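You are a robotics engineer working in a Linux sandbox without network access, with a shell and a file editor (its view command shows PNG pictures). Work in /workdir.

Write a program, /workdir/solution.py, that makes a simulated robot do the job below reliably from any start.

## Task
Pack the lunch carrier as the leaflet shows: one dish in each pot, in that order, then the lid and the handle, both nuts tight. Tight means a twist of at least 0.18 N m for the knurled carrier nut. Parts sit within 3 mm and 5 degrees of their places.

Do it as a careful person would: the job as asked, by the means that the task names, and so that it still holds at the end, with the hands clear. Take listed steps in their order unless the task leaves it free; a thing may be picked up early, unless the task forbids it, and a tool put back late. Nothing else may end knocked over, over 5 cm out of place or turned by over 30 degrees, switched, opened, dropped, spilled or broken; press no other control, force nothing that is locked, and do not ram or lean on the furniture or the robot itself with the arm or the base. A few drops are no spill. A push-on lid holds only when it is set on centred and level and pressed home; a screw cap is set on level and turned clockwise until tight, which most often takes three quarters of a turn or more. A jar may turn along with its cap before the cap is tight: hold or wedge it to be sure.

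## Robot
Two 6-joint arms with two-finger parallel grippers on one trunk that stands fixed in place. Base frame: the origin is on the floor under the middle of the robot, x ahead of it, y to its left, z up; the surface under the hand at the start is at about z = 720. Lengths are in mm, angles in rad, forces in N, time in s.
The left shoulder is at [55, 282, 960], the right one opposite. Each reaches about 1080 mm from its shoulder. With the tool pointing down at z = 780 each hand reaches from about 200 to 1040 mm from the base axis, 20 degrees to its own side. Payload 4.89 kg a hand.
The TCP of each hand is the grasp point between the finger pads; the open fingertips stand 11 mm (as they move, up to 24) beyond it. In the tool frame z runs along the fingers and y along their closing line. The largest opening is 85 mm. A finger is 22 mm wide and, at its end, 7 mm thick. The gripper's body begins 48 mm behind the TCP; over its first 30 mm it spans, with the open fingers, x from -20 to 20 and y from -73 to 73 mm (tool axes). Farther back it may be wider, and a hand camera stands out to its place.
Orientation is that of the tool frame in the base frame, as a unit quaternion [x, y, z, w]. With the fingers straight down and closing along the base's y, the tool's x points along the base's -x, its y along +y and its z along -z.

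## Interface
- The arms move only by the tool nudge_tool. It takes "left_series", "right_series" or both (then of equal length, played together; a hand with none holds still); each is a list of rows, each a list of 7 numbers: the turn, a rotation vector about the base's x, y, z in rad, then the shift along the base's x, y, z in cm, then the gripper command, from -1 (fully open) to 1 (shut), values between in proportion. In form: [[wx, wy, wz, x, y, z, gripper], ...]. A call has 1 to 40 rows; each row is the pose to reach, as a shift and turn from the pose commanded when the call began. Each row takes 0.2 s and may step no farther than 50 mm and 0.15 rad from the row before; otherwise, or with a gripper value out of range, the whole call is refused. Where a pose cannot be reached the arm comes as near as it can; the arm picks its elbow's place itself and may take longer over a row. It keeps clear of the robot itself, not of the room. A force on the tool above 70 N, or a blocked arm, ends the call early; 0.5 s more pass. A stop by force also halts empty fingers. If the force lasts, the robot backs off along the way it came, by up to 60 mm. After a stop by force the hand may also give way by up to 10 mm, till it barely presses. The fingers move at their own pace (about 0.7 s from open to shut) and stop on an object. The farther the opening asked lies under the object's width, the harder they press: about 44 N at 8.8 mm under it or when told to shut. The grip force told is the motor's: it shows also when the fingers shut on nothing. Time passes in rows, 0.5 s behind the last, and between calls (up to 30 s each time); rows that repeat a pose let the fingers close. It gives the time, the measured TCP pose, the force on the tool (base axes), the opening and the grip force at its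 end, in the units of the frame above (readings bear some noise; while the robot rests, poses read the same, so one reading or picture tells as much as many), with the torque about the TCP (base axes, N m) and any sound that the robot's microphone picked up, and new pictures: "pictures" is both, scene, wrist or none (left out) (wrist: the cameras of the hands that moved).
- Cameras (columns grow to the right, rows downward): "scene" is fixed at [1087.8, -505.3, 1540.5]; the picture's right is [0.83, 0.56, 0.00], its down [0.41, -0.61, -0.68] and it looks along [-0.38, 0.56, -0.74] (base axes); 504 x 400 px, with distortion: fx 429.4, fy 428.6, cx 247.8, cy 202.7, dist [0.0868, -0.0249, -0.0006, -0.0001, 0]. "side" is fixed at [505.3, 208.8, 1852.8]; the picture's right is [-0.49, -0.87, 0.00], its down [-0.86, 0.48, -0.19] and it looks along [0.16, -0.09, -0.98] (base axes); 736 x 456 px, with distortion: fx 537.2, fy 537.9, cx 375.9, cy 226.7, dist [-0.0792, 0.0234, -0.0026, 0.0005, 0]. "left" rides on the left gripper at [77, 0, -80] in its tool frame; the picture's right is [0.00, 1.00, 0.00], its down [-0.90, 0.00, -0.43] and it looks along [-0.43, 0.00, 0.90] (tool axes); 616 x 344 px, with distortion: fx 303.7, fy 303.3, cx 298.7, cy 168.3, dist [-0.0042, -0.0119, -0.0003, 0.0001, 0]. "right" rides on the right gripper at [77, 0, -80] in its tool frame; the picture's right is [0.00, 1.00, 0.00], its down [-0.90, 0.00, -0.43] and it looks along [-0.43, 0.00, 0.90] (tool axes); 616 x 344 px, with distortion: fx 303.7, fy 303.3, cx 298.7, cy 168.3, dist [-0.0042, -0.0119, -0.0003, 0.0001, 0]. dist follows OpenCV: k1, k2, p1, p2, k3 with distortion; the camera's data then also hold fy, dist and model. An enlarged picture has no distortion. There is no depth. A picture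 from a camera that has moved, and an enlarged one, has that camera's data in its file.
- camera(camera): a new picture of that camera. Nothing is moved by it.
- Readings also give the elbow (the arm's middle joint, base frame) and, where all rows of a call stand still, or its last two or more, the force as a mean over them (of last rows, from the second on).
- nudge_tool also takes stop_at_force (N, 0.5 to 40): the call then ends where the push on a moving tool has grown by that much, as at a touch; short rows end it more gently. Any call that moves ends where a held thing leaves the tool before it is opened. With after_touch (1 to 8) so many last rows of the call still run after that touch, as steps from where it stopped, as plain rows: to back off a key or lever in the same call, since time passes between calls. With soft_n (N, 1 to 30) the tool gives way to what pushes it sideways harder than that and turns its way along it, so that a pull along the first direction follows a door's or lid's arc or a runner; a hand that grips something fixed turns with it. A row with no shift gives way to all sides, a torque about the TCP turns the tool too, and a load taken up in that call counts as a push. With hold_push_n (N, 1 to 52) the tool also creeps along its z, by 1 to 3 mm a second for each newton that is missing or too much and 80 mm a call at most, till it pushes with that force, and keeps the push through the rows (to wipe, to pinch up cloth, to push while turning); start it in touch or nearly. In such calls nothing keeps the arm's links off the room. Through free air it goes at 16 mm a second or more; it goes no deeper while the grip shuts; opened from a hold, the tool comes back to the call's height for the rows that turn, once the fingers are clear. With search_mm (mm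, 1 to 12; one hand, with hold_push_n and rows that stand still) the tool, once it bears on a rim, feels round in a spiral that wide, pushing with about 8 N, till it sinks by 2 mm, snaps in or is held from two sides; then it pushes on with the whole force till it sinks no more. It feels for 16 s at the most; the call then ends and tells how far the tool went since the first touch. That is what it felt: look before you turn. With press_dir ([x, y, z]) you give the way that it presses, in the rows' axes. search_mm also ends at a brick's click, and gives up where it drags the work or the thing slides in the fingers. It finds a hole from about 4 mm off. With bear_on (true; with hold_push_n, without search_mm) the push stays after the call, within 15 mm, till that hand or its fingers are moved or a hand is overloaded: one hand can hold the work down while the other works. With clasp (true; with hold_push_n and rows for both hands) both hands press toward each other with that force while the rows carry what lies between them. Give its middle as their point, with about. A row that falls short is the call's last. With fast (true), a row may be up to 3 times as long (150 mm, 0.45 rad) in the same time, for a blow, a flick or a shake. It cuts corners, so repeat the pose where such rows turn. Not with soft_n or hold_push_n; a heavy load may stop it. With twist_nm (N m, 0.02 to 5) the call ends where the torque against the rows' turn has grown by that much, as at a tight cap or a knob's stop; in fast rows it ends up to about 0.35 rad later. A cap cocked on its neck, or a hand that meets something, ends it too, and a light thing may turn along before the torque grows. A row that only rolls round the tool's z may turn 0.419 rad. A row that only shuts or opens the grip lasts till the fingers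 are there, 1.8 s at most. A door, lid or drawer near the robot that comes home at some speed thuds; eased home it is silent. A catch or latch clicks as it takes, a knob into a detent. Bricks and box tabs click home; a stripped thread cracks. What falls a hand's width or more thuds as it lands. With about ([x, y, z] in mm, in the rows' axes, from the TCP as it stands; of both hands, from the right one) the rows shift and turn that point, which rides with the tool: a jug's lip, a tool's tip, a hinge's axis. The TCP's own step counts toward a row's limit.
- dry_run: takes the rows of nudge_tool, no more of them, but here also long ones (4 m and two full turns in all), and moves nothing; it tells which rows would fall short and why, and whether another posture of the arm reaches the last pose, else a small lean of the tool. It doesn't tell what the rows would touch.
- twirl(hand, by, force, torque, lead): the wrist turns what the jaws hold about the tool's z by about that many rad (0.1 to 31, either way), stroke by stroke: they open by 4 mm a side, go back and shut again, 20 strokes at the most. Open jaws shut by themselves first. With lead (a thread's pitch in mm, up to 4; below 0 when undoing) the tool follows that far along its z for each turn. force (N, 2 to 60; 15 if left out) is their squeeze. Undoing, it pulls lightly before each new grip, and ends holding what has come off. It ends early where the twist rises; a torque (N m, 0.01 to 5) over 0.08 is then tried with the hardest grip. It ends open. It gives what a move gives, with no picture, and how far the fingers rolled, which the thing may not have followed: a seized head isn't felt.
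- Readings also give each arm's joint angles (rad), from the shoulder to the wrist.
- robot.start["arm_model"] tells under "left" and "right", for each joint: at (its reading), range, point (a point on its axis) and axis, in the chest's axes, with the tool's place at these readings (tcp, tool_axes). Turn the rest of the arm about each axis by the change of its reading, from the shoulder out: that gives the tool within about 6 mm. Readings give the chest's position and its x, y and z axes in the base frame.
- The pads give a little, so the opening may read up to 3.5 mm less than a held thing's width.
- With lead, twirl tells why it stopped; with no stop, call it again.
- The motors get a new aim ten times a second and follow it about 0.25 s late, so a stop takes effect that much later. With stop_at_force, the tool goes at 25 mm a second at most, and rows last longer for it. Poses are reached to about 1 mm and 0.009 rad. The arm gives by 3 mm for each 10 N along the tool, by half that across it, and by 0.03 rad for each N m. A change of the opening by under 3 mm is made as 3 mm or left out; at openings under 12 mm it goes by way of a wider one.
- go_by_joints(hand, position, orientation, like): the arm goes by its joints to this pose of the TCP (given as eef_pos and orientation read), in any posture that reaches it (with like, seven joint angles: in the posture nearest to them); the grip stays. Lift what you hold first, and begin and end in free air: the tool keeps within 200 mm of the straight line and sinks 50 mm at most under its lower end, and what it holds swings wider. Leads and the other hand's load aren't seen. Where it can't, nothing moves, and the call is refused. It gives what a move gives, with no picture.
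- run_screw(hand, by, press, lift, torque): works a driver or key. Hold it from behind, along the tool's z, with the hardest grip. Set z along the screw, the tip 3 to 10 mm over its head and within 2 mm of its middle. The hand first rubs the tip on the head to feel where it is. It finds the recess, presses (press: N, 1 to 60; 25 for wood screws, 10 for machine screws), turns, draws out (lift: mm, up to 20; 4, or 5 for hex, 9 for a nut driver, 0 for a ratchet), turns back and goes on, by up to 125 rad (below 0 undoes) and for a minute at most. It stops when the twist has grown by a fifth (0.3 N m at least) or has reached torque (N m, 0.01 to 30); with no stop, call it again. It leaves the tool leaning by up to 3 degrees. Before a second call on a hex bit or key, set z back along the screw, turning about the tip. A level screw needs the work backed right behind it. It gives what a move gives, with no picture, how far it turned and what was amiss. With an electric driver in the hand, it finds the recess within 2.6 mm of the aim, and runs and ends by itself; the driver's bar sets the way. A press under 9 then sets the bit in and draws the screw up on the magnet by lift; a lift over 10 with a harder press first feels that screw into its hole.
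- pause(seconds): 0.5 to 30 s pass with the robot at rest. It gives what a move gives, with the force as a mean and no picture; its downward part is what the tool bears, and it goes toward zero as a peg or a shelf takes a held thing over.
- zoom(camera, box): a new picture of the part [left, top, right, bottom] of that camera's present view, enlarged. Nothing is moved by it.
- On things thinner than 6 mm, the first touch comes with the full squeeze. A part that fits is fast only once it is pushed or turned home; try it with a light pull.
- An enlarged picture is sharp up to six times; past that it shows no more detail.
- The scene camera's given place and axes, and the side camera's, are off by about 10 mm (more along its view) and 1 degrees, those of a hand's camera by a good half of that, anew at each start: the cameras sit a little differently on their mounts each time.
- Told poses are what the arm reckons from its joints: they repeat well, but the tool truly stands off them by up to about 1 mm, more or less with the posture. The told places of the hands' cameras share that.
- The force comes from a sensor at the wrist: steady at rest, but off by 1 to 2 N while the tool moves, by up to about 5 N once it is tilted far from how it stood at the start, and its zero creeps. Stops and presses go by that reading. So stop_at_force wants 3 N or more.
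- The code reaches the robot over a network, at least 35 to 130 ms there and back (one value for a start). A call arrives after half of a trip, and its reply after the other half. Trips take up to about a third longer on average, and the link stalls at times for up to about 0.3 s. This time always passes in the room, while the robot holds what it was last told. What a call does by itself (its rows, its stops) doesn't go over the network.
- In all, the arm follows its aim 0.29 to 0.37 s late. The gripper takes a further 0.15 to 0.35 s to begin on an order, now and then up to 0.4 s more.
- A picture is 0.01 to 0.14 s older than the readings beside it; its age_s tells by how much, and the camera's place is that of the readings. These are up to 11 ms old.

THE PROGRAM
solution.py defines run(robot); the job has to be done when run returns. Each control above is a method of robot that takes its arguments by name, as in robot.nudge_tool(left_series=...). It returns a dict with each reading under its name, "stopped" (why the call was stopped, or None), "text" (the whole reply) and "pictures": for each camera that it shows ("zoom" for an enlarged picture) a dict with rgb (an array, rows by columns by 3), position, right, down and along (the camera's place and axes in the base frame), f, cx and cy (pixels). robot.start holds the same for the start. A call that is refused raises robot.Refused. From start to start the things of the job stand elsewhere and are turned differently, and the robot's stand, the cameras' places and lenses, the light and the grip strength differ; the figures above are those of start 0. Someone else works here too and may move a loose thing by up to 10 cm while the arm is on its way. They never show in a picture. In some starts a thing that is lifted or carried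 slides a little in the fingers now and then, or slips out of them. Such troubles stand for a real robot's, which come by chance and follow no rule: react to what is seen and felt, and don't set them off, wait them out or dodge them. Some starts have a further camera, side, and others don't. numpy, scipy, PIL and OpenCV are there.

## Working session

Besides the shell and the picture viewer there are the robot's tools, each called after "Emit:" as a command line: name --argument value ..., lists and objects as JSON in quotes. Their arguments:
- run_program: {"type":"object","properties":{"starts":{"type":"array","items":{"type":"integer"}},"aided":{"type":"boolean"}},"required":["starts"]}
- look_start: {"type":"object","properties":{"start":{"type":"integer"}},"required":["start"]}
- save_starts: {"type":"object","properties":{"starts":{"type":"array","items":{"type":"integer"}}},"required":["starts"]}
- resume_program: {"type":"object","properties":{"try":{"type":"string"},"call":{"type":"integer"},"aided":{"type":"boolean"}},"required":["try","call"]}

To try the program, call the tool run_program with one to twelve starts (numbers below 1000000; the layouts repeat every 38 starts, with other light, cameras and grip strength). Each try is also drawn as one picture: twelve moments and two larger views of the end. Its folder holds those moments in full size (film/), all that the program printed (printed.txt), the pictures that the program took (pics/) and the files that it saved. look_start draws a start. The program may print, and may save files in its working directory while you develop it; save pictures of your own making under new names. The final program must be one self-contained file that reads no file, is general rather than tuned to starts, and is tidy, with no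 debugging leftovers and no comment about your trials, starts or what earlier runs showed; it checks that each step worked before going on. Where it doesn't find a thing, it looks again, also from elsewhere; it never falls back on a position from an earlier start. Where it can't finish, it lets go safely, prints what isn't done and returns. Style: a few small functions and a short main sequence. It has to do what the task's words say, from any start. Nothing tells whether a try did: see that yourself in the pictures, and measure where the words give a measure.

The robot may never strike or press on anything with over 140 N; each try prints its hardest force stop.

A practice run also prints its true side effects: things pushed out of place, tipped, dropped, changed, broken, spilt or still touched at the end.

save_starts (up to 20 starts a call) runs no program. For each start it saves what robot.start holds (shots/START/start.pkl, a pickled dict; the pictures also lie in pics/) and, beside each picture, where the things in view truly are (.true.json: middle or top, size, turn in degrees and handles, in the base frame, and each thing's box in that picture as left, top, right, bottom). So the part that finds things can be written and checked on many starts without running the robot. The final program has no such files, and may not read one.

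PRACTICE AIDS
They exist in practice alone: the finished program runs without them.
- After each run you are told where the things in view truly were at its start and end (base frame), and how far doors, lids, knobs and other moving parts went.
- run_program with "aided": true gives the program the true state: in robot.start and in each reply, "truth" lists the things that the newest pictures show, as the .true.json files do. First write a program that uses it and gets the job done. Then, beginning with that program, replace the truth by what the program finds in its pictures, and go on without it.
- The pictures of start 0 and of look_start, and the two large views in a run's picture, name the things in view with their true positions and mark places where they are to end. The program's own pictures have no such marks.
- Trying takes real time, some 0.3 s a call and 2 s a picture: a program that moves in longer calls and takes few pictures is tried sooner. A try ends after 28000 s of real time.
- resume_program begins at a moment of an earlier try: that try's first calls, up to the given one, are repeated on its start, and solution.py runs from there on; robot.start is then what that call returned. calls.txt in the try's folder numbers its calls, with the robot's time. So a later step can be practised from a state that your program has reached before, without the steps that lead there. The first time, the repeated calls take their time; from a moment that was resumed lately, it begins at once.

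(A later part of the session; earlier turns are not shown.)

```bash
cd /workdir && awk '/===== handle/{f=1} /===== nut/{f=0} f' runs/046_start257/log.txt | grep -v "implausible" | cut -c1-210 | tail -42; echo; awk '/===== handle/{f=1} /===== nut/{f=0} f' runs/046_start240/log.txt | cut -c1-210 | tail -12; echo; awk '/===== nut/{f=1} f' runs/046_start208/log.txt | grep -E "PLAN.*right|PLAN.*left|stop" | head -6 | cut -c1-210
```

```text
[ 435   707 p91] PLAN handle 12 ('left', array([0.01, 0.06, 0.3 ]), array([ 0.06,  0.  , -1.57])) 0.2s
[ 440   727 p93]  see handle left match 0.79 [623.9 -27.2 743.8] yaw -73.1 tilt 95.8 ERR [-1.  -0.3  0.7] yaw 0.9 tilt 1.8 13.0s
[ 443   743 p94]  see handle left match 0.73 [624.6 -26.3 743.9] yaw -74.1 tilt 97.4 ERR [-0.2  0.  -0.1] yaw -0.1 tilt 3.4 0.3s
[ 452   763 p94]    stop left stopped in row 8 (left hand): the force on the tool changed  [810.3, 343.5, 750.2] [-0.4, 0.3, 0.4] 71.2 []
[ 452   763 p94]    release handle [810.53 391.61 742.24] gf 46.0
[ 459   773 p96]  see handle left match 0.71 [809.7 290.4 750. ] yaw 179.8 tilt 100.6 ERR [ -2.7 -42.5   5.4] yaw -0.2 tilt 14.6 14.9s
[ 459   773 p96] >>>   lies handle [810. 290. 750.] tilt 1.76
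[ 459   773 p96] PLAN handle 8 None 0.0s
[ 459   773 p96] PLAN handle 12 ('left', array([ 0.14,  0.09, -1.58]), array([0.  , 0.14, 0.  ])) 0.2s
[ 463   792 p98]  see handle left match 0.71 [810. 290. 746.] yaw 180.0 tilt 97.0 ERR [ -2.3 -42.6   3.3] yaw -0.0 tilt 11.0 14.5s
[ 466   812 p99]  see handle left match 0.60 [812.1 395.1 735. ] yaw -2.7 tilt 88.2 ERR [-1.3  1.5 -3. ] yaw -2.7 tilt 2.2 21.9s
[ 466   812 p99] >>> again: the handle has shifted
[ 472   842 p101]  see handle left match 0.71 [809.9 290.2 744.1] yaw 179.7 tilt 95.9 ERR [ -2.1 -42.3   1.9] yaw -0.3 tilt 9.9 16.0s
[ 472   842 p101] >>>   lies handle [810. 290. 744.] tilt 1.67
[ 472   842 p101] PLAN handle 8 None 0.0s
[ 472   842 p101] PLAN handle 12 ('left', array([-0.07,  0.08, -1.57]), array([ 0.  , -0.07,  0.  ])) 0.2s
[ 476   862 p103]  see handle left match 0.69 [809.9 289.6 744.3] yaw -180.0 tilt 94.8 ERR [ -2.4 -42.9   2.7] yaw 0.0 tilt 8.8 16.0s
[ 479   883 p104]  see handle left match 0.62 [809.4 394.2 740.5] yaw 0.3 tilt 90.3 ERR [-2.4  0.6  1.4] yaw 0.3 tilt 4.3 23.8s
[ 479   883 p104] >>> again: the handle has shifted
[ 485   915 p106]  see handle left match 0.70 [810.  289.9 744.7] yaw 179.9 tilt 95.8 ERR [ -2.3 -42.6   2.6] yaw -0.1 tilt 9.8 13.7s
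[ 485   915 p106] >>>   lies handle [810. 290. 745.] tilt 1.67
[ 485   915 p106] PLAN handle 8 None 0.0s
[ 485   915 p106] PLAN handle 12 ('left', array([-0.07,  0.09,  1.57]), array([ 0.07,  0.  , -1.57])) 0.2s
[ 489   933 p108]  see handle left match 0.70 [809.7 289.5 745.7] yaw -0.1 tilt 95.9 ERR [ -2.5 -43.    3.6] yaw -0.1 tilt 9.9 13.8s
[ 492   952 p109]  see handle left match 0.68 [810.1 289.7 745.3] yaw -0.1 tilt 96.1 ERR [ -2.2 -42.9   3. ] yaw -0.1 tilt 10.1 20.7s
[ 500   992 p109]    stop left stopped in row 7 (left hand): the force on the tool changed  [810.1, 343.9, 751.4] [-0.2, 0.9, 0.7] 69.2 []
[ 500   992 p109]    release handle [810.64 391.87 744.15] gf 46.6
[ 507  1002 p111]  see handle left match 0.84 [808.9 287.  739.7] yaw -179.9 tilt 90.1 ERR [-2.1 -0.3  0.7] yaw 0.1 tilt 4.1 14.6s
[ 507  1002 p111] >>>   lies handle [809. 287. 740.] tilt 1.57
[ 507  1002 p111] PLAN handle 8 None 0.0s
[ 507  1002 p111] PLAN handle 12 ('left', array([ 0.03,  0.07, -1.57]), array([-0.03,  0.  ,  1.57])) 0.2s
[ 511  1020 p113]  see handle left match 0.85 [809.2 286.9 738.9] yaw 180.0 tilt 89.9 ERR [-1.8 -0.4 -0. ] yaw -0.0 tilt 3.9 14.0s
[ 514  1040 p114]  see handle left match 0.70 [809.4 286.6 735.9] yaw -179.7 tilt 85.3 ERR [-1.6 -0.8 -0.6] yaw 0.3 tilt -0.7 0.2s
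[ 522  1059 p114]    release handle [810.63 392.79 739.9 ] gf 46.0
[ 529  1069 p116]  see handle left match 0.72 [810.5 396.  737.9] yaw 0.6 tilt 89.5 ERR [-0.1  1.4 -0.8] yaw 1.6 tilt 3.5 13.8s
[ 529  1069 p116] >>>   lies handle [811. 396. 738.] tilt 1.56
[ 529  1069 p116] PLAN handle 8 ('left', array([ 0.76,  0.05, -1.58]), array([-0. , -0.8, -0. ])) 0.2s
[ 533  1087 p118]  see handle left match 0.72 [810.4 396.  736.8] yaw -179.1 tilt 87.8 ERR [-0.1  1.4 -1. ] yaw 1.9 tilt 1.8 14.4s
[ 536  1106 p119]  see handle left match 0.69 [810.5 395.6 737.2] yaw -179.6 tilt 88.0 ERR [-0.2  1.  -0.7] yaw 1.4 tilt 2.0 22.0s
[ 541  1138 p119] >>> handle crashed: row 1 steps farther than a row can; nothing moved
[ 544  1145 p119]    stop left stopped in row 8 (left hand): the force on the tool changed  [814.5, 341.0, 748.6] [2.0, 1.0, 1.5] 70.5 []
[ 544  1145 p119]    release handle [810.47 394.96 737.48] gf 46.2

[ 406   671 p81]  see handle left match 0.91 [659.5 -32.4 728.9] yaw -89.9 tilt 0.0 ERR [ 0.5  0.6 -0.4] yaw 0.1 tilt 0.0 0.2s
[ 410   679 p82]  see handle left match 0.82 [659.4 -32.5 729.2] yaw -89.9 tilt 0.0 ERR [ 0.4  0.5 -0.1] yaw 0.1 tilt 0.0 0.3s
[ 416   691 p82]    stop left  [659.5, -32.6, 972.4] [2.6, 1.6, -0.1] 84.2 ['heard: thud, thud']
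[ 423   702 p84]  see handle right match 0.74 [686.5 -19.7 745.5] yaw -86.5 tilt 94.7 ERR [-1.   0.3  3. ] yaw 0.5 tilt 0.7 13.9s
[ 423   702 p84] >>>   lies handle [686. -20. 745.] tilt 1.65
[ 423   702 p84] PLAN handle 2 ('right', array([ 0.01, -0.65,  0.07]), array([ 1.  , -0.  , -1.57])) 0.1s
[ 427   719 p86]  see handle right match 0.77 [687.6 -19.5 743.4] yaw -87.0 tilt 94.8 ERR [0.1 0.8 0.8] yaw -0.0 tilt 0.8 15.0s
[ 430   738 p87]  see handle right match 0.70 [688.2 -19.8 741.8] yaw -86.1 tilt 93.9 ERR [ 0.7  0.1 -0.3] yaw 0.9 tilt -0.1 0.3s
[ 439   760 p87]    release handle [ 881.82 -271.58  727.59] gf 42.5
[ 446   771 p89]  see handle right match 0.93 [ 878.9 -271.   725. ] yaw 179.5 tilt 4.9 ERR [ 0.4  0.8 -0.5] yaw 0.5 tilt -0.1 0.3s
[ 446   771 p89] >>>   lies handle [ 879. -271.  725.] tilt 0.09
[ 446   771 p89] >>> RECOVERED handle

[ 526  1031 p119] PLAN nut 1 ('right', array([-0.02, -0.  ,  0.31]), array([-0.02, -0.  ,  0.31])) 0.4s
[ 540  1061 p122]    stop right  [865.0, -127.4, 935.2] [0.4, 0.9, -1.7] 84.7 ['heard: thud']
[ 570  1103 p135] PLAN nut 18 ('right', array([-0.03, -0.51, -0.08]), array([ 1.  ,  0.  , -1.57])) 0.7s
[ 580  1122 p138]    stop right stopped in row 3 (right hand): the force on the tool changed [966.3, -158.5, 773.5] [0.5, -1.9, -3.1] 42.0 []
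[ 587  1131 p140] PLAN nut 18 ('right', array([-0.04, -0.51, -0.08]), array([ 1.  ,  0.  , -1.57])) 0.6s
[ 597  1150 p143]    stop right stopped in row 4 (right hand): the force on the tool changed [968.1, -159.2, 771.2] [0.8, -1.8, -2.9] 42.0 []
```

```bash
cd /workdir && ls && wc -l src/*.py && cat src/c_hand.py
```

```text
dev
o31.png
o33.png
o36.png
o38.png
o39.png
o40.png
o41.png
o43.png
o60.png
o61.png
o62.png
pics
runs
shots
solution.py
src
src_before030
src_before041
src_before046
start0
truth.py
  298 src/a_shapes.py
  281 src/b_sight.py
  173 src/c_hand.py
  442 src/d_job.py
  145 src/e_nuts.py
   24 src/f_main.py
 1363 total


# ---------------------------------------------------------------- the arms

SAFE_HEIGHT = BOARD + 255       # here the hand and its load clear everything
LONGEST, MOST_SPIN, MOST_LEAN = 810, 2.35, 1.2
ARM_RADIUS = 68                 # with a margin
EMPTY = 0.3                     # N: the grip force reads less with nothing between the fingers
FINGER_STEP = 3.2               # about the least that the opening can change by
FINEST = 0.42                   # mm a pixel: pictures are enlarged no further


def attitude(T):
    """The tool's lean from straight down, about x and y, and its spin about the vertical."""
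    lean = swing(-Z, T[:3, 2])
    return np.r_[lean[:2], heading(pose(turn=-lean) @ T @ DOWN)]


def tool(place, lean_x=0, lean_y=0, spin=0):
    return pose(place, (lean_x, lean_y, 0)) @ turned(spin) @ DOWN


def backed(T, length):
    return T @ pose(-length * Z)


class Hand:
    def __init__(self, robot, side):
        self.robot, self.side, self.out = robot, side, 1 if side == 'left' else -1
        self.shoulder = np.add(robot.start['chest position'], robot.start['arm_model'][side]['point'][0])
        self.read(robot.start)
        self.opening, self.load, self.wall = 85, None, math.inf
        self.lens = robot.start['pictures'][side]
        self.camera = inv(self.T) @ camera_pose(self.lens)
        self.mount, self.wood = np.eye(4), None     # the camera's error in place, and its colour of wood

    def read(self, reply):
        place, turn, self.moment, self.width, self.force = (
            reply[f'{self.side}_{name}'] for name in ('eef_pos', 'orientation', 'moment', 'grip_width', 'grip_force'))
        self.T = pose(place, Rotation.from_quat(turn).as_rotvec())

    def wrist(self, T):
        """The wrist's three joints for this pose, from the tool to the forearm."""
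        last = T[:3, 3] - 242 * T[:3, 2]
        x, y, _ = last - self.shoulder
        bearing = math.atan2(y, x) + self.out * math.asin(134 / max(math.hypot(x, y), 134))
        across = np.array([-math.sin(bearing), math.cos(bearing), 0])
        middle = last - 100 * unit(np.cross(T[:3, 2], across))
        return np.array([last, middle, middle + self.out * 134 * across])

    def stretch(self, T):
        return norm(self.wrist(T)[2] - self.shoulder)

    def strain(self, T):
        """How awkward this pose is; infinite if it is out of reach or puts the arm into the wall."""
        *lean, spin = attitude(T)
        stretch, room = self.stretch(T), self.wall - self.wrist(T)[:, 1].max() - ARM_RADIUS
        if stretch > LONGEST or room < 0 or abs(spin) > MOST_SPIN or norm(lean) > MOST_LEAN:
            return math.inf
        return (max(stretch - 765, 0) + max(60 - room, 0)) / 25 + 0.3 * abs(spin) + 1.5 * norm(lean)

    def eased(self, T):
        """The pose, leaning as much as it takes to be in reach."""
        axis = unit(np.cross(T[:3, 3] - self.shoulder, Z))
        leans = [pose(T[:3, 3], lean * axis) @ pose(turn=rotvec(T)) for lean in np.arange(0, 0.9, 0.03)]
        return next((U for U in leans if self.stretch(U) <= LONGEST), leans[-1])

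    def play(self, steps, **guard):
        """Runs through these (pose, opening) steps in one call. Tells why it stopped, if it did."""
        rows = [np.r_[rotvec(T @ inv(self.T)), (T - self.T)[:3, 3] / 10,
                      np.clip(1 - (opening - 0.4) / 42.55, -1, 1)].tolist() for T, opening in steps]
        reply = self.robot.nudge_tool(**{self.side + '_series': rows}, **guard)
        self.read(reply)
        self.opening = steps[-1][1]
        return reply['stopped']

    def grip(self, opening):
        if opening != self.opening:
            self.play([(self.T, opening)] * 2)

    def mean_force(self):
        forces = [self.force]
        for _ in range(4):
            self.read(self.robot.pause(seconds=0.5))
            forces.append(self.force)
        return np.mean(forces)

    def close_gently(self, width, gap):
        """Closes from this width by small steps: fingers that come at speed dent soft food."""
        for opening in np.arange(gap, width + 1, FINGER_STEP)[::-1]:
            self.play([(self.T, opening)] * 5)

    def holds(self, part):
        if part.kind in DISHES:
            return self.force > 2 * EMPTY or self.mean_force() > EMPTY
        return self.force > 4 * EMPTY and abs(self.width - part.grip.width) < 3

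    def go(self, goal, step=40, touch=None):
        """Moves straight to the goal, by step mm a row. With touch, tells whether that force ended the move."""
        for _ in range(12):
            here, there = (np.r_[T[:3, 3], attitude(T)] for T in (self.T, goal))
            count = math.ceil(max(distance(self.T, goal) / step, norm((there - here)[3:]) / 0.14, 1))
            line = np.linspace(here, there, count + 1)[1:21]
            steps = [(tool(p[:3], *p[3:]), self.opening) for p in line]
            stopped = self.play(steps + steps[-1:], **({'stop_at_force': touch} if touch else {}))
            if self.load and not self.holds(self.load):
                raise Trouble(f'the {self.load.kind.name} slipped out of the fingers')
            if stopped and 'left the tool' not in stopped:
                if touch:
                    return True
                raise Trouble(f'the {self.side} arm was stopped: {stopped}')
            if not stopped and count == len(line):
                break
        if distance(self.T, goal) > 6:
            raise Trouble(f'the {self.side} arm fell short')
        return False

    def feel(self):
        """Presses down lightly and feels round in a spiral, till the held part drops over the rod."""
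        self.play([(self.T, self.opening)] * 3, hold_push_n=5, search_mm=5, press_dir=[0, 0, -1])

    def aloft(self, T):
        return self.eased(raised(T, max(SAFE_HEIGHT - T[2, 3], 0)))

    def travel(self, goal):
        """Goes up, across and down."""
        if norm((goal - self.T)[:2, 3]) > 40:
            for T in (self.T, goal):
                if T[2, 3] < SAFE_HEIGHT - 5:
                    self.go(self.aloft(T))
        self.go(goal)

    def park(self):
        home = tool((420, 330 * self.out, SAFE_HEIGHT + 65))
        if distance(self.T, home) > 10:
            self.travel(home)

    def look(self, points=None, margin=12):
        """A picture, enlarged about these points if any are given."""
        size = np.array(self.lens['rgb'].shape[1::-1])
        middle, share = size / 2, 1
        if points is not None:
            seen = apply(inv(self.T @ self.camera @ self.mount), points)
            scale = self.lens['f'] / np.maximum(seen[:, 2:], 20)
            pixels = seen[:, :2] * scale + (self.lens['cx'], self.lens['cy'])
            low, high = np.clip([pixels.min(axis=0) - margin * scale.mean(), pixels.max(axis=0) + margin * scale.mean()],
                                0, size)
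            middle, share = (low + high) / 2, np.clip(max(*(high - low) / size, FINEST * scale.mean()), 1 / 6, 1)
        corner = np.clip(middle - share * size / 2, 0, size - share * size)
        reply = self.robot.zoom(camera=self.side, box=np.r_[corner, corner + share * size].round(2).tolist())
        return View(reply['pictures']['zoom'], self)

    def calibrate(self, kind, foot):
        """Finds how the camera truly sits, from pictures of one part. Tells whether that worked."""
        low = foot + 215 * Z
        stations = [tool(low, spin=spin) for spin in (0, 2, -2)] + [tool(low + 185 * Z)]
        for spin, pitch in ((0, 0.5), (self.out * math.pi / 2, -0.3)):
            aimed = turned(spin) @ turned(pitch, Y) @ DOWN
            stations.append(pose(foot + kind.middle - apply(aimed @ self.camera, (430 - 150 * max(pitch, 0)) * Z)) @ aimed)
        self.travel(stations[0])
        views = []
        for station in stations:
            self.go(self.eased(station))
            views.append(self.look(foot + circle(78, 20), 25))
        results = []
        for depth in (0, -9, 9, -18, 18):
            self.mount = pose(depth * Z)
            T = best_spin(kind, views[:3], align(kind, views, pose(foot), with_mount=True))
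            T = fit(kind, views, T, (14, 11, 9, 6, 5, 4, 3, 2, 2), with_mount=True)
            results.append((match(kind, views, T), self.mount))
        score, mount = max(results, key=lambda result: result[0])
        self.mount = mount if score > 0.7 else np.eye(4)
        return score > 0.7
```

```bash
cd /workdir && cat src/d_job.py
```

```text
# ---------------------------------------------------------------- knowing where things are

SURVEY = {'left': (320, 110), 'right': (-440, -270, -90)}       # the y of each survey picture
STEREO = ((-50, -90), (-50, 90)), ((15, -45), (-125, 45))       # pairs of stations about a part


class Table:
    """The two hands and all the parts, with what is known of their places."""

    def __init__(self, robot):
        self.hands = [Hand(robot, side) for side in ('left', 'right')]
        self.frame, self.lid, self.handle = Part(FRAME), Part(LID), Part(HANDLE)
        self.pots, self.nuts = [Part(POT) for _ in DISHES], [Part(NUT), Part(NUT)]
        self.dishes = [Part(kind) for kind in DISHES]
        self.parts = [self.frame, *self.pots, self.lid, self.handle, *self.dishes[::-1], *self.nuts]
        self.flat_places = []

    def others(self, part):
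        return [other for other in self.parts if other is not part and other.known]

    def call_on(self, hand):
        """Gets the other hand out of this one's way."""
        for other in self.hands:
            if other is not hand:
                other.park()

    def survey(self, round):
        views = []
        for hand in self.hands:
            self.call_on(hand)
            for y in SURVEY[hand.side]:
                hand.travel(hand.eased(tool((600 + 70 * round, y - 35 * round * hand.out, 1100), 0, 0.1 + 0.1 * round)))
                views.append(hand.look())
            if hand.wood is None:
                hand.wood = wood_colour([view for view in views if view.hand is hand])
        return views

    def calibrate(self, views):
        """Each hand's camera is checked on a pot or the lid, one that stands near the robot."""
        marks = [(kind, foot) for kind, count in ((POT, 5), (LID, 1))
                 for foot in islice(sightings(kind, views, BOARD), count) if foot[1] < 330]
        for hand in self.hands[::-1]:
            self.call_on(hand)
            marks.sort(key=lambda mark: norm(mark[1][:2] - (550, 250 * hand.out)))
            if not any(hand.calibrate(*mark) for mark in marks[:3]):
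                raise Trouble(f'the {hand.side} camera could not be calibrated')

    def stack(self, part):
        """The parts that are on this one's rods."""
        return [other for other in self.parts if other.on is part and other.kind.entry is not None]

    def mark(self, part):
        """What the part is told by: a loaded frame by its topmost pot, lid or handle."""
        return max((other for other in self.stack(part) if other.kind.eared),
                   key=lambda other: other.local[2, 3], default=part)

    def fit_carrier(self, views, T, free):
        """Fits the frame together with its stack, which has some play and so counts for less."""
        stack = self.stack(self.frame)
        carrier = replace(FRAME, pieces=FRAME.pieces + [replace(piece, T=part.local @ piece.T, weight=0.3)
                                                        for part in stack for piece in part.kind.pieces])
        for view in views:
            view.behind([other for other in self.others(self.frame) if other not in stack])
        T = fit(carrier, views, T, free=free)
        return T, match(carrier, views, T)

    def measure(self, part, views):
        """The part's pose in these views, and how well it matches."""
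        mark, guess = self.mark(part), part.T
        T, score = recognise(mark.kind, [view.behind(self.others(mark)) for view in views], mark.T,
                             0.8 if mark.kind is POT else 0.85)
        if mark is part:
            return T, score
        T = pose((*T[:2, 3], guess[2, 3]), heading(nearest_spin(FRAME, T, guess)) * Z)
        return max((self.fit_carrier(views, start, (0, 0, 1, 1, 1, 1))
                    for start in (guess, T, T @ turned(0.05), T @ turned(-0.05))), key=lambda result: result[1])

    def examine(self, part, hand=None, pairs=STEREO):
        """Measures the part from two sides, near where it is thought to be. Gives the views if it is there."""
        x, y, _ = part.middle
        hand = hand or min(self.hands, key=lambda hand: norm(hand.shoulder - part.middle))
        self.call_on(hand)
        tall = part.points[:, 2].max() > 800        # then the hand leans, or its fingers would hide the top
        middle = np.array([min(x, 900) + 25 * tall, min(y, 240), SAFE_HEIGHT + 75.0 * tall])     # clear of the wall
        lean = min((y - middle[1]) / 500, 0.6), -0.25 * tall
        excess = max(hand.stretch(tool(middle + (-50, -90 * hand.out, 0), *lean)) - LONGEST, 0)
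        middle[:2] += min(excess, 60) * unit(hand.shoulder[:2] - middle[:2])
        for pair in pairs:
            views = []
            stations = [tool(middle + (*step, 0), *lean) for step in pair]
            for station in sorted(stations, key=lambda T: distance(T, hand.T)):
                hand.travel(hand.eased(station))
                views.append(hand.look(np.vstack([part.points, self.mark(part).points]), 22))
            T, score = self.measure(part, views)
            twins = [other for other in self.others(part) if other.kind is part.kind and distance(other.T, T) < 15]
            if score > GOOD_MATCH and plausible(part.kind, views, T) and not twins:
                part.T = nearest_spin(part.kind, T, part.T)
                return views
        return None

    def spot(self, part, views):
        """Examines the likeliest places in the survey till the part is found."""
        mark = self.mark(part)
        rise = 0 if mark is part else mark.local[2, 3]
        taken = [other.middle[:2] for other in self.others(part) if other.on is not part]
        feet = sightings(mark.kind, views, BOARD + rise)
        for foot in islice((foot for foot in feet if all(norm(foot[:2] - t) > 30 for t in taken)), 5):
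            part.on, part.local = None, pose(foot - rise * Z)
            with suppress(Trouble):
                if self.examine(part, pairs=STEREO[:1]):
                    return True
        part.local = None
        return False

    def find(self, parts, views=None):
        for round in range(3):
            views = views or self.survey(round)
            parts, views = [part for part in parts if not self.spot(part, views)], None
            if not parts:
                return
        raise GiveUp(f'the {parts[0].kind.name} is not to be found')

    def see(self, part, hand=None):
        """Measures the part anew. If it has gone it is looked for, and the step in hand starts over."""
        views = self.examine(part, hand)
        if not views:
            if part.seat is not None:
                part.on, part.local = None, self.frame.T @ part.seat
            if part.seat is None or not self.examine(part, pairs=STEREO[:1]):
                self.find([part])
            raise Trouble(f'the {part.kind.name} was not where it had been')
        return views

    def take_stock(self):
        views = self.survey(0)
        self.calibrate(views)
        self.hands[0].wall = table_end(views[0])
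        self.find(self.parts, views)
        self.pots.sort(key=lambda pot: distance(pot.T, self.frame.T))
        self.nuts.sort(key=lambda nut: nut.T[1, 3])
        feet = [part.T[:3, 3] for part in self.parts
                if part.kind not in DISHES and tilt(part.T) < 0.01 and abs(part.T[2, 3] - BOARD) < 4]
        self.flat_places = feet + [place for ends in combinations(feet, 2) for place in np.linspace(*ends, 7)[1:-1]]


# ---------------------------------------------------------------- moving the parts

APPROACH, LIFT = 70, 40
PINCHES = (0, 1), (0, 0.9), (0.4, 0.8), (0.8, 0.7)      # for each try at a dish: mm more squeeze, and the N that do
PEEK = {LID: (-25, 0, 0), HANDLE: (0, 25, 0)}       # tool shifts that bring a rod into sight past the part
NUDGES = (0, 0), (1.1, 0), (-1.1, 0), (0, 1.1), (0, -1.1), (2.2, 0), (-2.2, 0)      # along the tool's x and y


def awkwardness(hand, part, solids, T, grasp, rise):
    """The cost of holding the part at T by this grasp and lifting it; infinite where that cannot be done."""
    at = T @ grasp
    strain = hand.strain(at)
    if strain == math.inf or hand.strain(backed(at, APPROACH)) + hand.strain(raised(at, rise)) == math.inf:
        return math.inf
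    points, wrist = gripper(part.grip.loose)[1], hand.wrist(at)
    heights = apply(at, points)[:, 2]
    floor = np.where(points[:, 2] > -30, apply(T, part.kind.points)[:, 2].min() + 1.5, BOARD + 12)
    if (heights < floor).any() or wrist[:, 2].min() < BOARD + 80:
        return math.inf
    swept = np.vstack([apply(backed(at, length), points) for length in (0, APPROACH / 2, APPROACH)])
    room = min(clearance(solids, swept[swept[:, 2] < SAFE_HEIGHT - 30]), clearance(solids, wrist) - 60,
               hand.wall - 15 - swept[:, 1].max())
    return strain + 8 / room if room > 1 else math.inf


def plan(table, part, goals, rise, daring):
    """The best hand and grasp to bring the part to one of the goals: (hand, grasp, start, goal)."""
    kind, options = part.kind, []
    starts, ends = ([T @ turned(a) for T in poses for a in around(kind.spins)] for poses in ([part.T], goals))
    at_start, at_end = (solids_of([other for other in table.others(part) if other.on is not part
                                   and min(distance(other.T, T) for T in poses) < 380]) for poses in ([part.T], goals))

    # A dish that has been pinched is taken across another way, so that no dent gets deeper.
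    worn = 4 * bool(part.pinches) * np.sin(around(kind.spins) - math.pi / 3) ** 2

    def best(poses, solids, lift, extra=0):
        costs = [awkwardness(hand, part, solids, T, grasp, lift) + daring * np.random.random() for T in poses]
        return np.min(np.add(costs, extra)), np.argmin(np.add(costs, extra))

    for hand in table.hands:
        for swivel, spin, lean, axis in part.grip.ways:
            grasp = part.grip.pose(swivel, spin, lean, axis)
            take, start = best(starts, at_start, LIFT, worn)
            leave, end = best(ends, at_end, rise) if take < math.inf else (math.inf, 0)
            options.append((take + leave + 2 * abs(lean) + 3 * abs(math.sin(swivel)), hand, grasp, starts[start], ends[end]))
    cost, *choice = min(options, key=lambda option: option[0])
    return choice if cost < math.inf else None


def pinch(hand, part, at):
    """Takes a dish no harder than it takes to carry it, as felt just off the table."""
    grip, (deeper, enough) = part.grip, PINCHES[min(part.pinches, len(PINCHES) - 1)]
    part.pinches += 1
    hand.grip(grip.loose)
    hand.go(pose(18 * grip.wedged * part.T[:3, 2]) @ at, step=4, touch=4)
    hand.close_gently(grip.width, grip.squeeze - deeper)
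    if grip.wedged and hand.go(at, step=1.5, touch=5) and distance(hand.T, at) > 4:
        raise Trouble(f'the fingers did not pass the {part.kind.name}')
    low = hand.T
    hand.go(raised(low, 12), step=4)
    force = hand.mean_force()
    if force < enough:
        if force > EMPTY:
            hand.go(low, step=3, touch=3)
        hand.grip(grip.loose)
        raise Trouble(f'the fingers got no hold on the {part.kind.name}')
    part.T = hand.T @ inv(low) @ part.T


def take(table, hand, part, grasp, start):
    kind, part.T = part.kind, start
    views = table.see(part, hand)
    if distance(part.T, start) > 8 or norm(rotvec(inv(start) @ part.T)) > 0.25:
        raise Trouble(f'the {kind.name} has shifted')
    room = clearance(solids_of(table.others(part)), apply(part.T @ grasp, gripper(part.grip.wide)[1]))
    hand.grip(part.grip.wide if room > 3 else part.grip.loose)
    hand.travel(backed(part.T @ grasp, APPROACH))
    views.append(hand.look(part.points).behind(table.others(part)))
    T, score = recognise(kind, views, part.T, 0.7)
    T = nearest_spin(kind, T, part.T)
    if score < FAIR_MATCH or distance(T, part.T) > 8 or norm(rotvec(inv(T) @ part.T)) > 0.25:
        raise Trouble(f'the {kind.name} has shifted')
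    part.T = part.home = T
    hand.go(backed(T @ grasp, 32))
    if hand.go(T @ grasp, step=3, touch=4) and distance(hand.T, T @ grasp) > 3:
        raise Trouble(f'the fingers met something beside the {kind.name}')
    if kind in DISHES:
        pinch(hand, part, T @ grasp)
    else:
        hand.grip(part.grip.squeeze)
    if not hand.holds(part):
        raise Trouble(f'the fingers missed the {kind.name}')
    part.rest_on(hand)
    hand.load = part


def pick(table, hand, part, grasp, start):
    take(table, hand, part, grasp, start)
    hand.go(raised(hand.T, LIFT), step=10)


def held_pose(part, view):
    """How the part sits in the fingers."""
    kind, eye = part.kind, view.eye[:3, 3]
    free = 1, 1, kind in (POT, LID), 1, 1, 1
    T = max((fit(kind, [view], start, free=free) for start in (part.T, align(kind, [view], part.T, 24))),
            key=lambda T: match(kind, [view], T))
    if kind.eared:
        T = polish(kind, [view], T, free)
    if match(kind, [view], T, 3 if kind in DISHES else None) < FAIR_MATCH:
        raise Trouble(f'the {kind.name} has slipped')
    if kind not in DISHES:
        return T
    # A squeezed dish looks smaller, so only a clear change of its bearing counts; it stays midway between the fingers.
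    slide, across = eye + unit(apply(T, kind.middle) - eye) * norm(part.middle - eye) - part.middle, part.on.T[:3, 1]
    slide -= (slide @ across) * across
    return pose(slide * (norm(slide) > 2.5)) @ part.T


def check_load(table, hand, part):
    """Measures how the part sits in the fingers and where the frame's rods stand, in one picture."""
    view, sideways = hand.look(), (0, 0, 0, 1, 1, 0)
    part.T = held_pose(part, view)
    T, score = table.fit_carrier([view], table.frame.T, sideways)
    if score < FAIR_MATCH:
        raise Trouble('the frame has shifted')
    view.behind(table.others(table.frame))
    table.frame.T = fit(replace(FRAME, pieces=THREADS), [view], T, (4, 3, 2, 2), sideways)


def hover_height(seat):
    """How far above its seat a part is clear of the rods."""
    return ROD_TOP + 14 - seat[2, 3]


def insert(table, hand, part, seat):
    """Lowers the held part along the rods to its seat, a pose in the frame."""
    frame, kind = table.frame, part.kind
    hover = hover_height(seat) + 32 * (kind is NUT)     # from nearer, a nut would hide its rod

    def aim(lift, nudge=(0, 0)):
        return raised(frame.T @ seat @ inv(part.local), lift) @ pose((*nudge, 0))

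    def lift():
        return (inv(frame.T) @ part.T)[2, 3] - seat[2, 3]

    if kind in DISHES:
        free, stages = 36, [(6, 4), (0, 1.5)]
    else:
        meeting = ROD_TOP - seat[2, 3] - kind.entry
        free, stages = meeting + 4, [(meeting - 5, 0.7), (5, 5), (-8, 1.5)]
    # A dish may have sagged in the fingers and touch down early; a nut beside its rod goes too deep.
    lowest, highest = -3.5 if kind is NUT else -math.inf, 8 if kind in DISHES else 2.5
    for nudge in NUDGES:
        hand.travel(hand.eased(aim(hover) @ pose(PEEK.get(kind, (0, 0, 0)))))
        check_load(table, hand, part)
        hand.go(hand.eased(aim(hover - 4, nudge)))
        hand.go(aim(free, nudge), step=20)
        for height, step in stages:
            if hand.go(aim(height, nudge), step, touch=4):
                break
        if kind is NUT and lift() > highest:
            hand.feel()
        if lowest < lift() < highest:
            return
        if hand.go(raised(hand.T, max(free - lift(), 0)), step=4, touch=7):     # it has caught, and is not to be forced
            return
        hand.go(hand.eased(raised(hand.T, hover - lift())), step=10)
    raise Trouble(f'the {kind.name} does not go home')


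def set_down(hand, part, place):
    """Lowers the held part till it stands at this pose, or touches something."""
    goal = place @ inv(part.local)
    hand.travel(raised(goal, LIFT))
    if not hand.go(raised(goal, 8), step=4, touch=4):
        hand.go(raised(goal, -2), step=1.5, touch=3)


def release(hand, onto=None):
    part, hand.load = hand.load, None
    hand.grip(part.grip.loose)
    part.rest_on(onto)
    hand.go(raised(hand.T, 35), step=12)
    hand.go(hand.aloft(hand.T))
    hand.grip(85)


def let_go(table):
    """Puts back what a hand still holds, and raises the hands."""
    for hand in table.hands:
        part = hand.load
        if part and hand.holds(part):
            set_down(hand, part, part.home)
            release(hand)
        elif part:
            part.on, part.local, hand.load = None, pose((*part.T[:2, 3], BOARD), rotvec(part.home)), None
        if hand.T[2, 3] < SAFE_HEIGHT - 5:
            if hand.force > EMPTY:
                hand.grip(min(hand.width + 8, 85))
            with suppress(Trouble):
                hand.go(backed(hand.T, 25), step=10)
            hand.go(hand.aloft(hand.T))
        hand.grip(85)


def seated(table, part, slack):
    """Whether the part is in its seat. A dish has room in its pot, and is allowed this much slack."""
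    seat = table.frame.T @ part.seat
    M = inv(seat) @ part.T
    if part.kind not in DISHES:
        return norm(M[:2, 3]) < 3 and abs(M[2, 3]) < 3 and tilt(M) < 0.14
    x, y, z = part.middle - apply(seat, part.kind.middle)
    if math.hypot(x, y) > 28 or abs(z) > 8 or tilt(M) > 1:
        return False
    part.T = nearest_spin(part.kind, pose((x, y, 0)) @ seat, part.T)    # on the pot's flat floor it stands level
    return math.hypot(x, y) < slack


def resting(kind, place, lean, bearing):
    T = turned(bearing) @ turned(lean, X)
    return pose(place - apply(T, kind.points)[:, 2].min() * Z) @ T


def free_places(table, part):
    """A few places on the board with room for the part, those that both hands reach first."""
    solids, places = solids_of(table.others(part)), []
    room = np.vstack([part.kind.points @ turned(a)[:3, :3] for a in around(4)])
    for place in sorted(table.flat_places, key=lambda place: max(hand.stretch(tool(place)) for hand in table.hands)):
        if all(norm(place - other) > 70 for other in places) and clearance(solids, place + room) > 10:
            places.append(place)
    return places[:6]


def restage(table, part, daring):
    """Puts the part in a better place: upright if a grasp allows it, or else with its top toward the hands."""
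    kind, places, choice = part.kind, free_places(table, part), None
    part.grip = kind.rescue or kind.grip
    for lean in (0, *((0.85, 1.57, 1.7, 1.8) if kind is NUT else ()), tilt(part.T)):
        bearings = (0, -math.pi / 2, -math.pi) if lean else (0, math.pi / 2)[:1 + kind.eared]
        goals = [resting(kind, place, lean, bearing) for place in places for bearing in bearings]
        choice = choice or goals and plan(table, part, goals, LIFT, daring)
    if not choice:
        raise Trouble(f'no way to grasp the {kind.name}')
    hand, grasp, start, end = choice
    pick(table, hand, part, grasp, start)
    set_down(hand, part, end)
    release(hand)
    return hand


def carry(table, part, daring):
    """Brings the part to its seat, or restages it if no grasp serves both ends."""
    rise = LIFT if part.kind in DISHES else hover_height(part.seat)      # a dish may lean on its way down
    part.grip = part.kind.grip
    choice = plan(table, part, [table.frame.T @ part.seat], rise, daring)
    if not choice:
        return restage(table, part, daring)
    hand, grasp, start, end = choice
    seat = inv(table.frame.T) @ end
    table.see(table.frame, hand)
    pick(table, hand, part, grasp, start)
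    insert(table, hand, part, seat)
    release(hand, table.frame)
    part.local = seat
    return hand


def pack(table, part, seat):
    """Works at the part till it is seen in its seat."""
    part.seat, hand, troubles = seat, None, 0
    for attempt in range(12):
        try:
            if attempt:
                let_go(table)
                table.see(table.frame, hand)
                table.see(part, hand)
            if seated(table, part, 2.5 if attempt < 3 else 5 if attempt < 6 else 28):
                part.rest_on(table.frame)
                part.local = nearest_spin(part.kind, seat, part.local)
                return
            hand = carry(table, part, 0.7 * troubles)
        except Trouble as trouble:
            print(f'Trying again: {trouble}.')
            hand, troubles = None, troubles + 1
    raise GiveUp(f'the {part.kind.name} could not be put in its place')


def stacking_list(table):
    """The leaflet's order: each part with its seat in the frame."""
    for level, (pot, food) in enumerate(zip(table.pots, table.dishes)):
        yield pot, pose((POT_SEAT + level * POT_STEP) * Z)
        yield food, pose((POT_SEAT + level * POT_STEP + POT_FLOOR) * Z)
    yield table.lid, pose(LID_SEAT * Z)
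    yield table.handle, pose(HANDLE_SEAT * Z)
```

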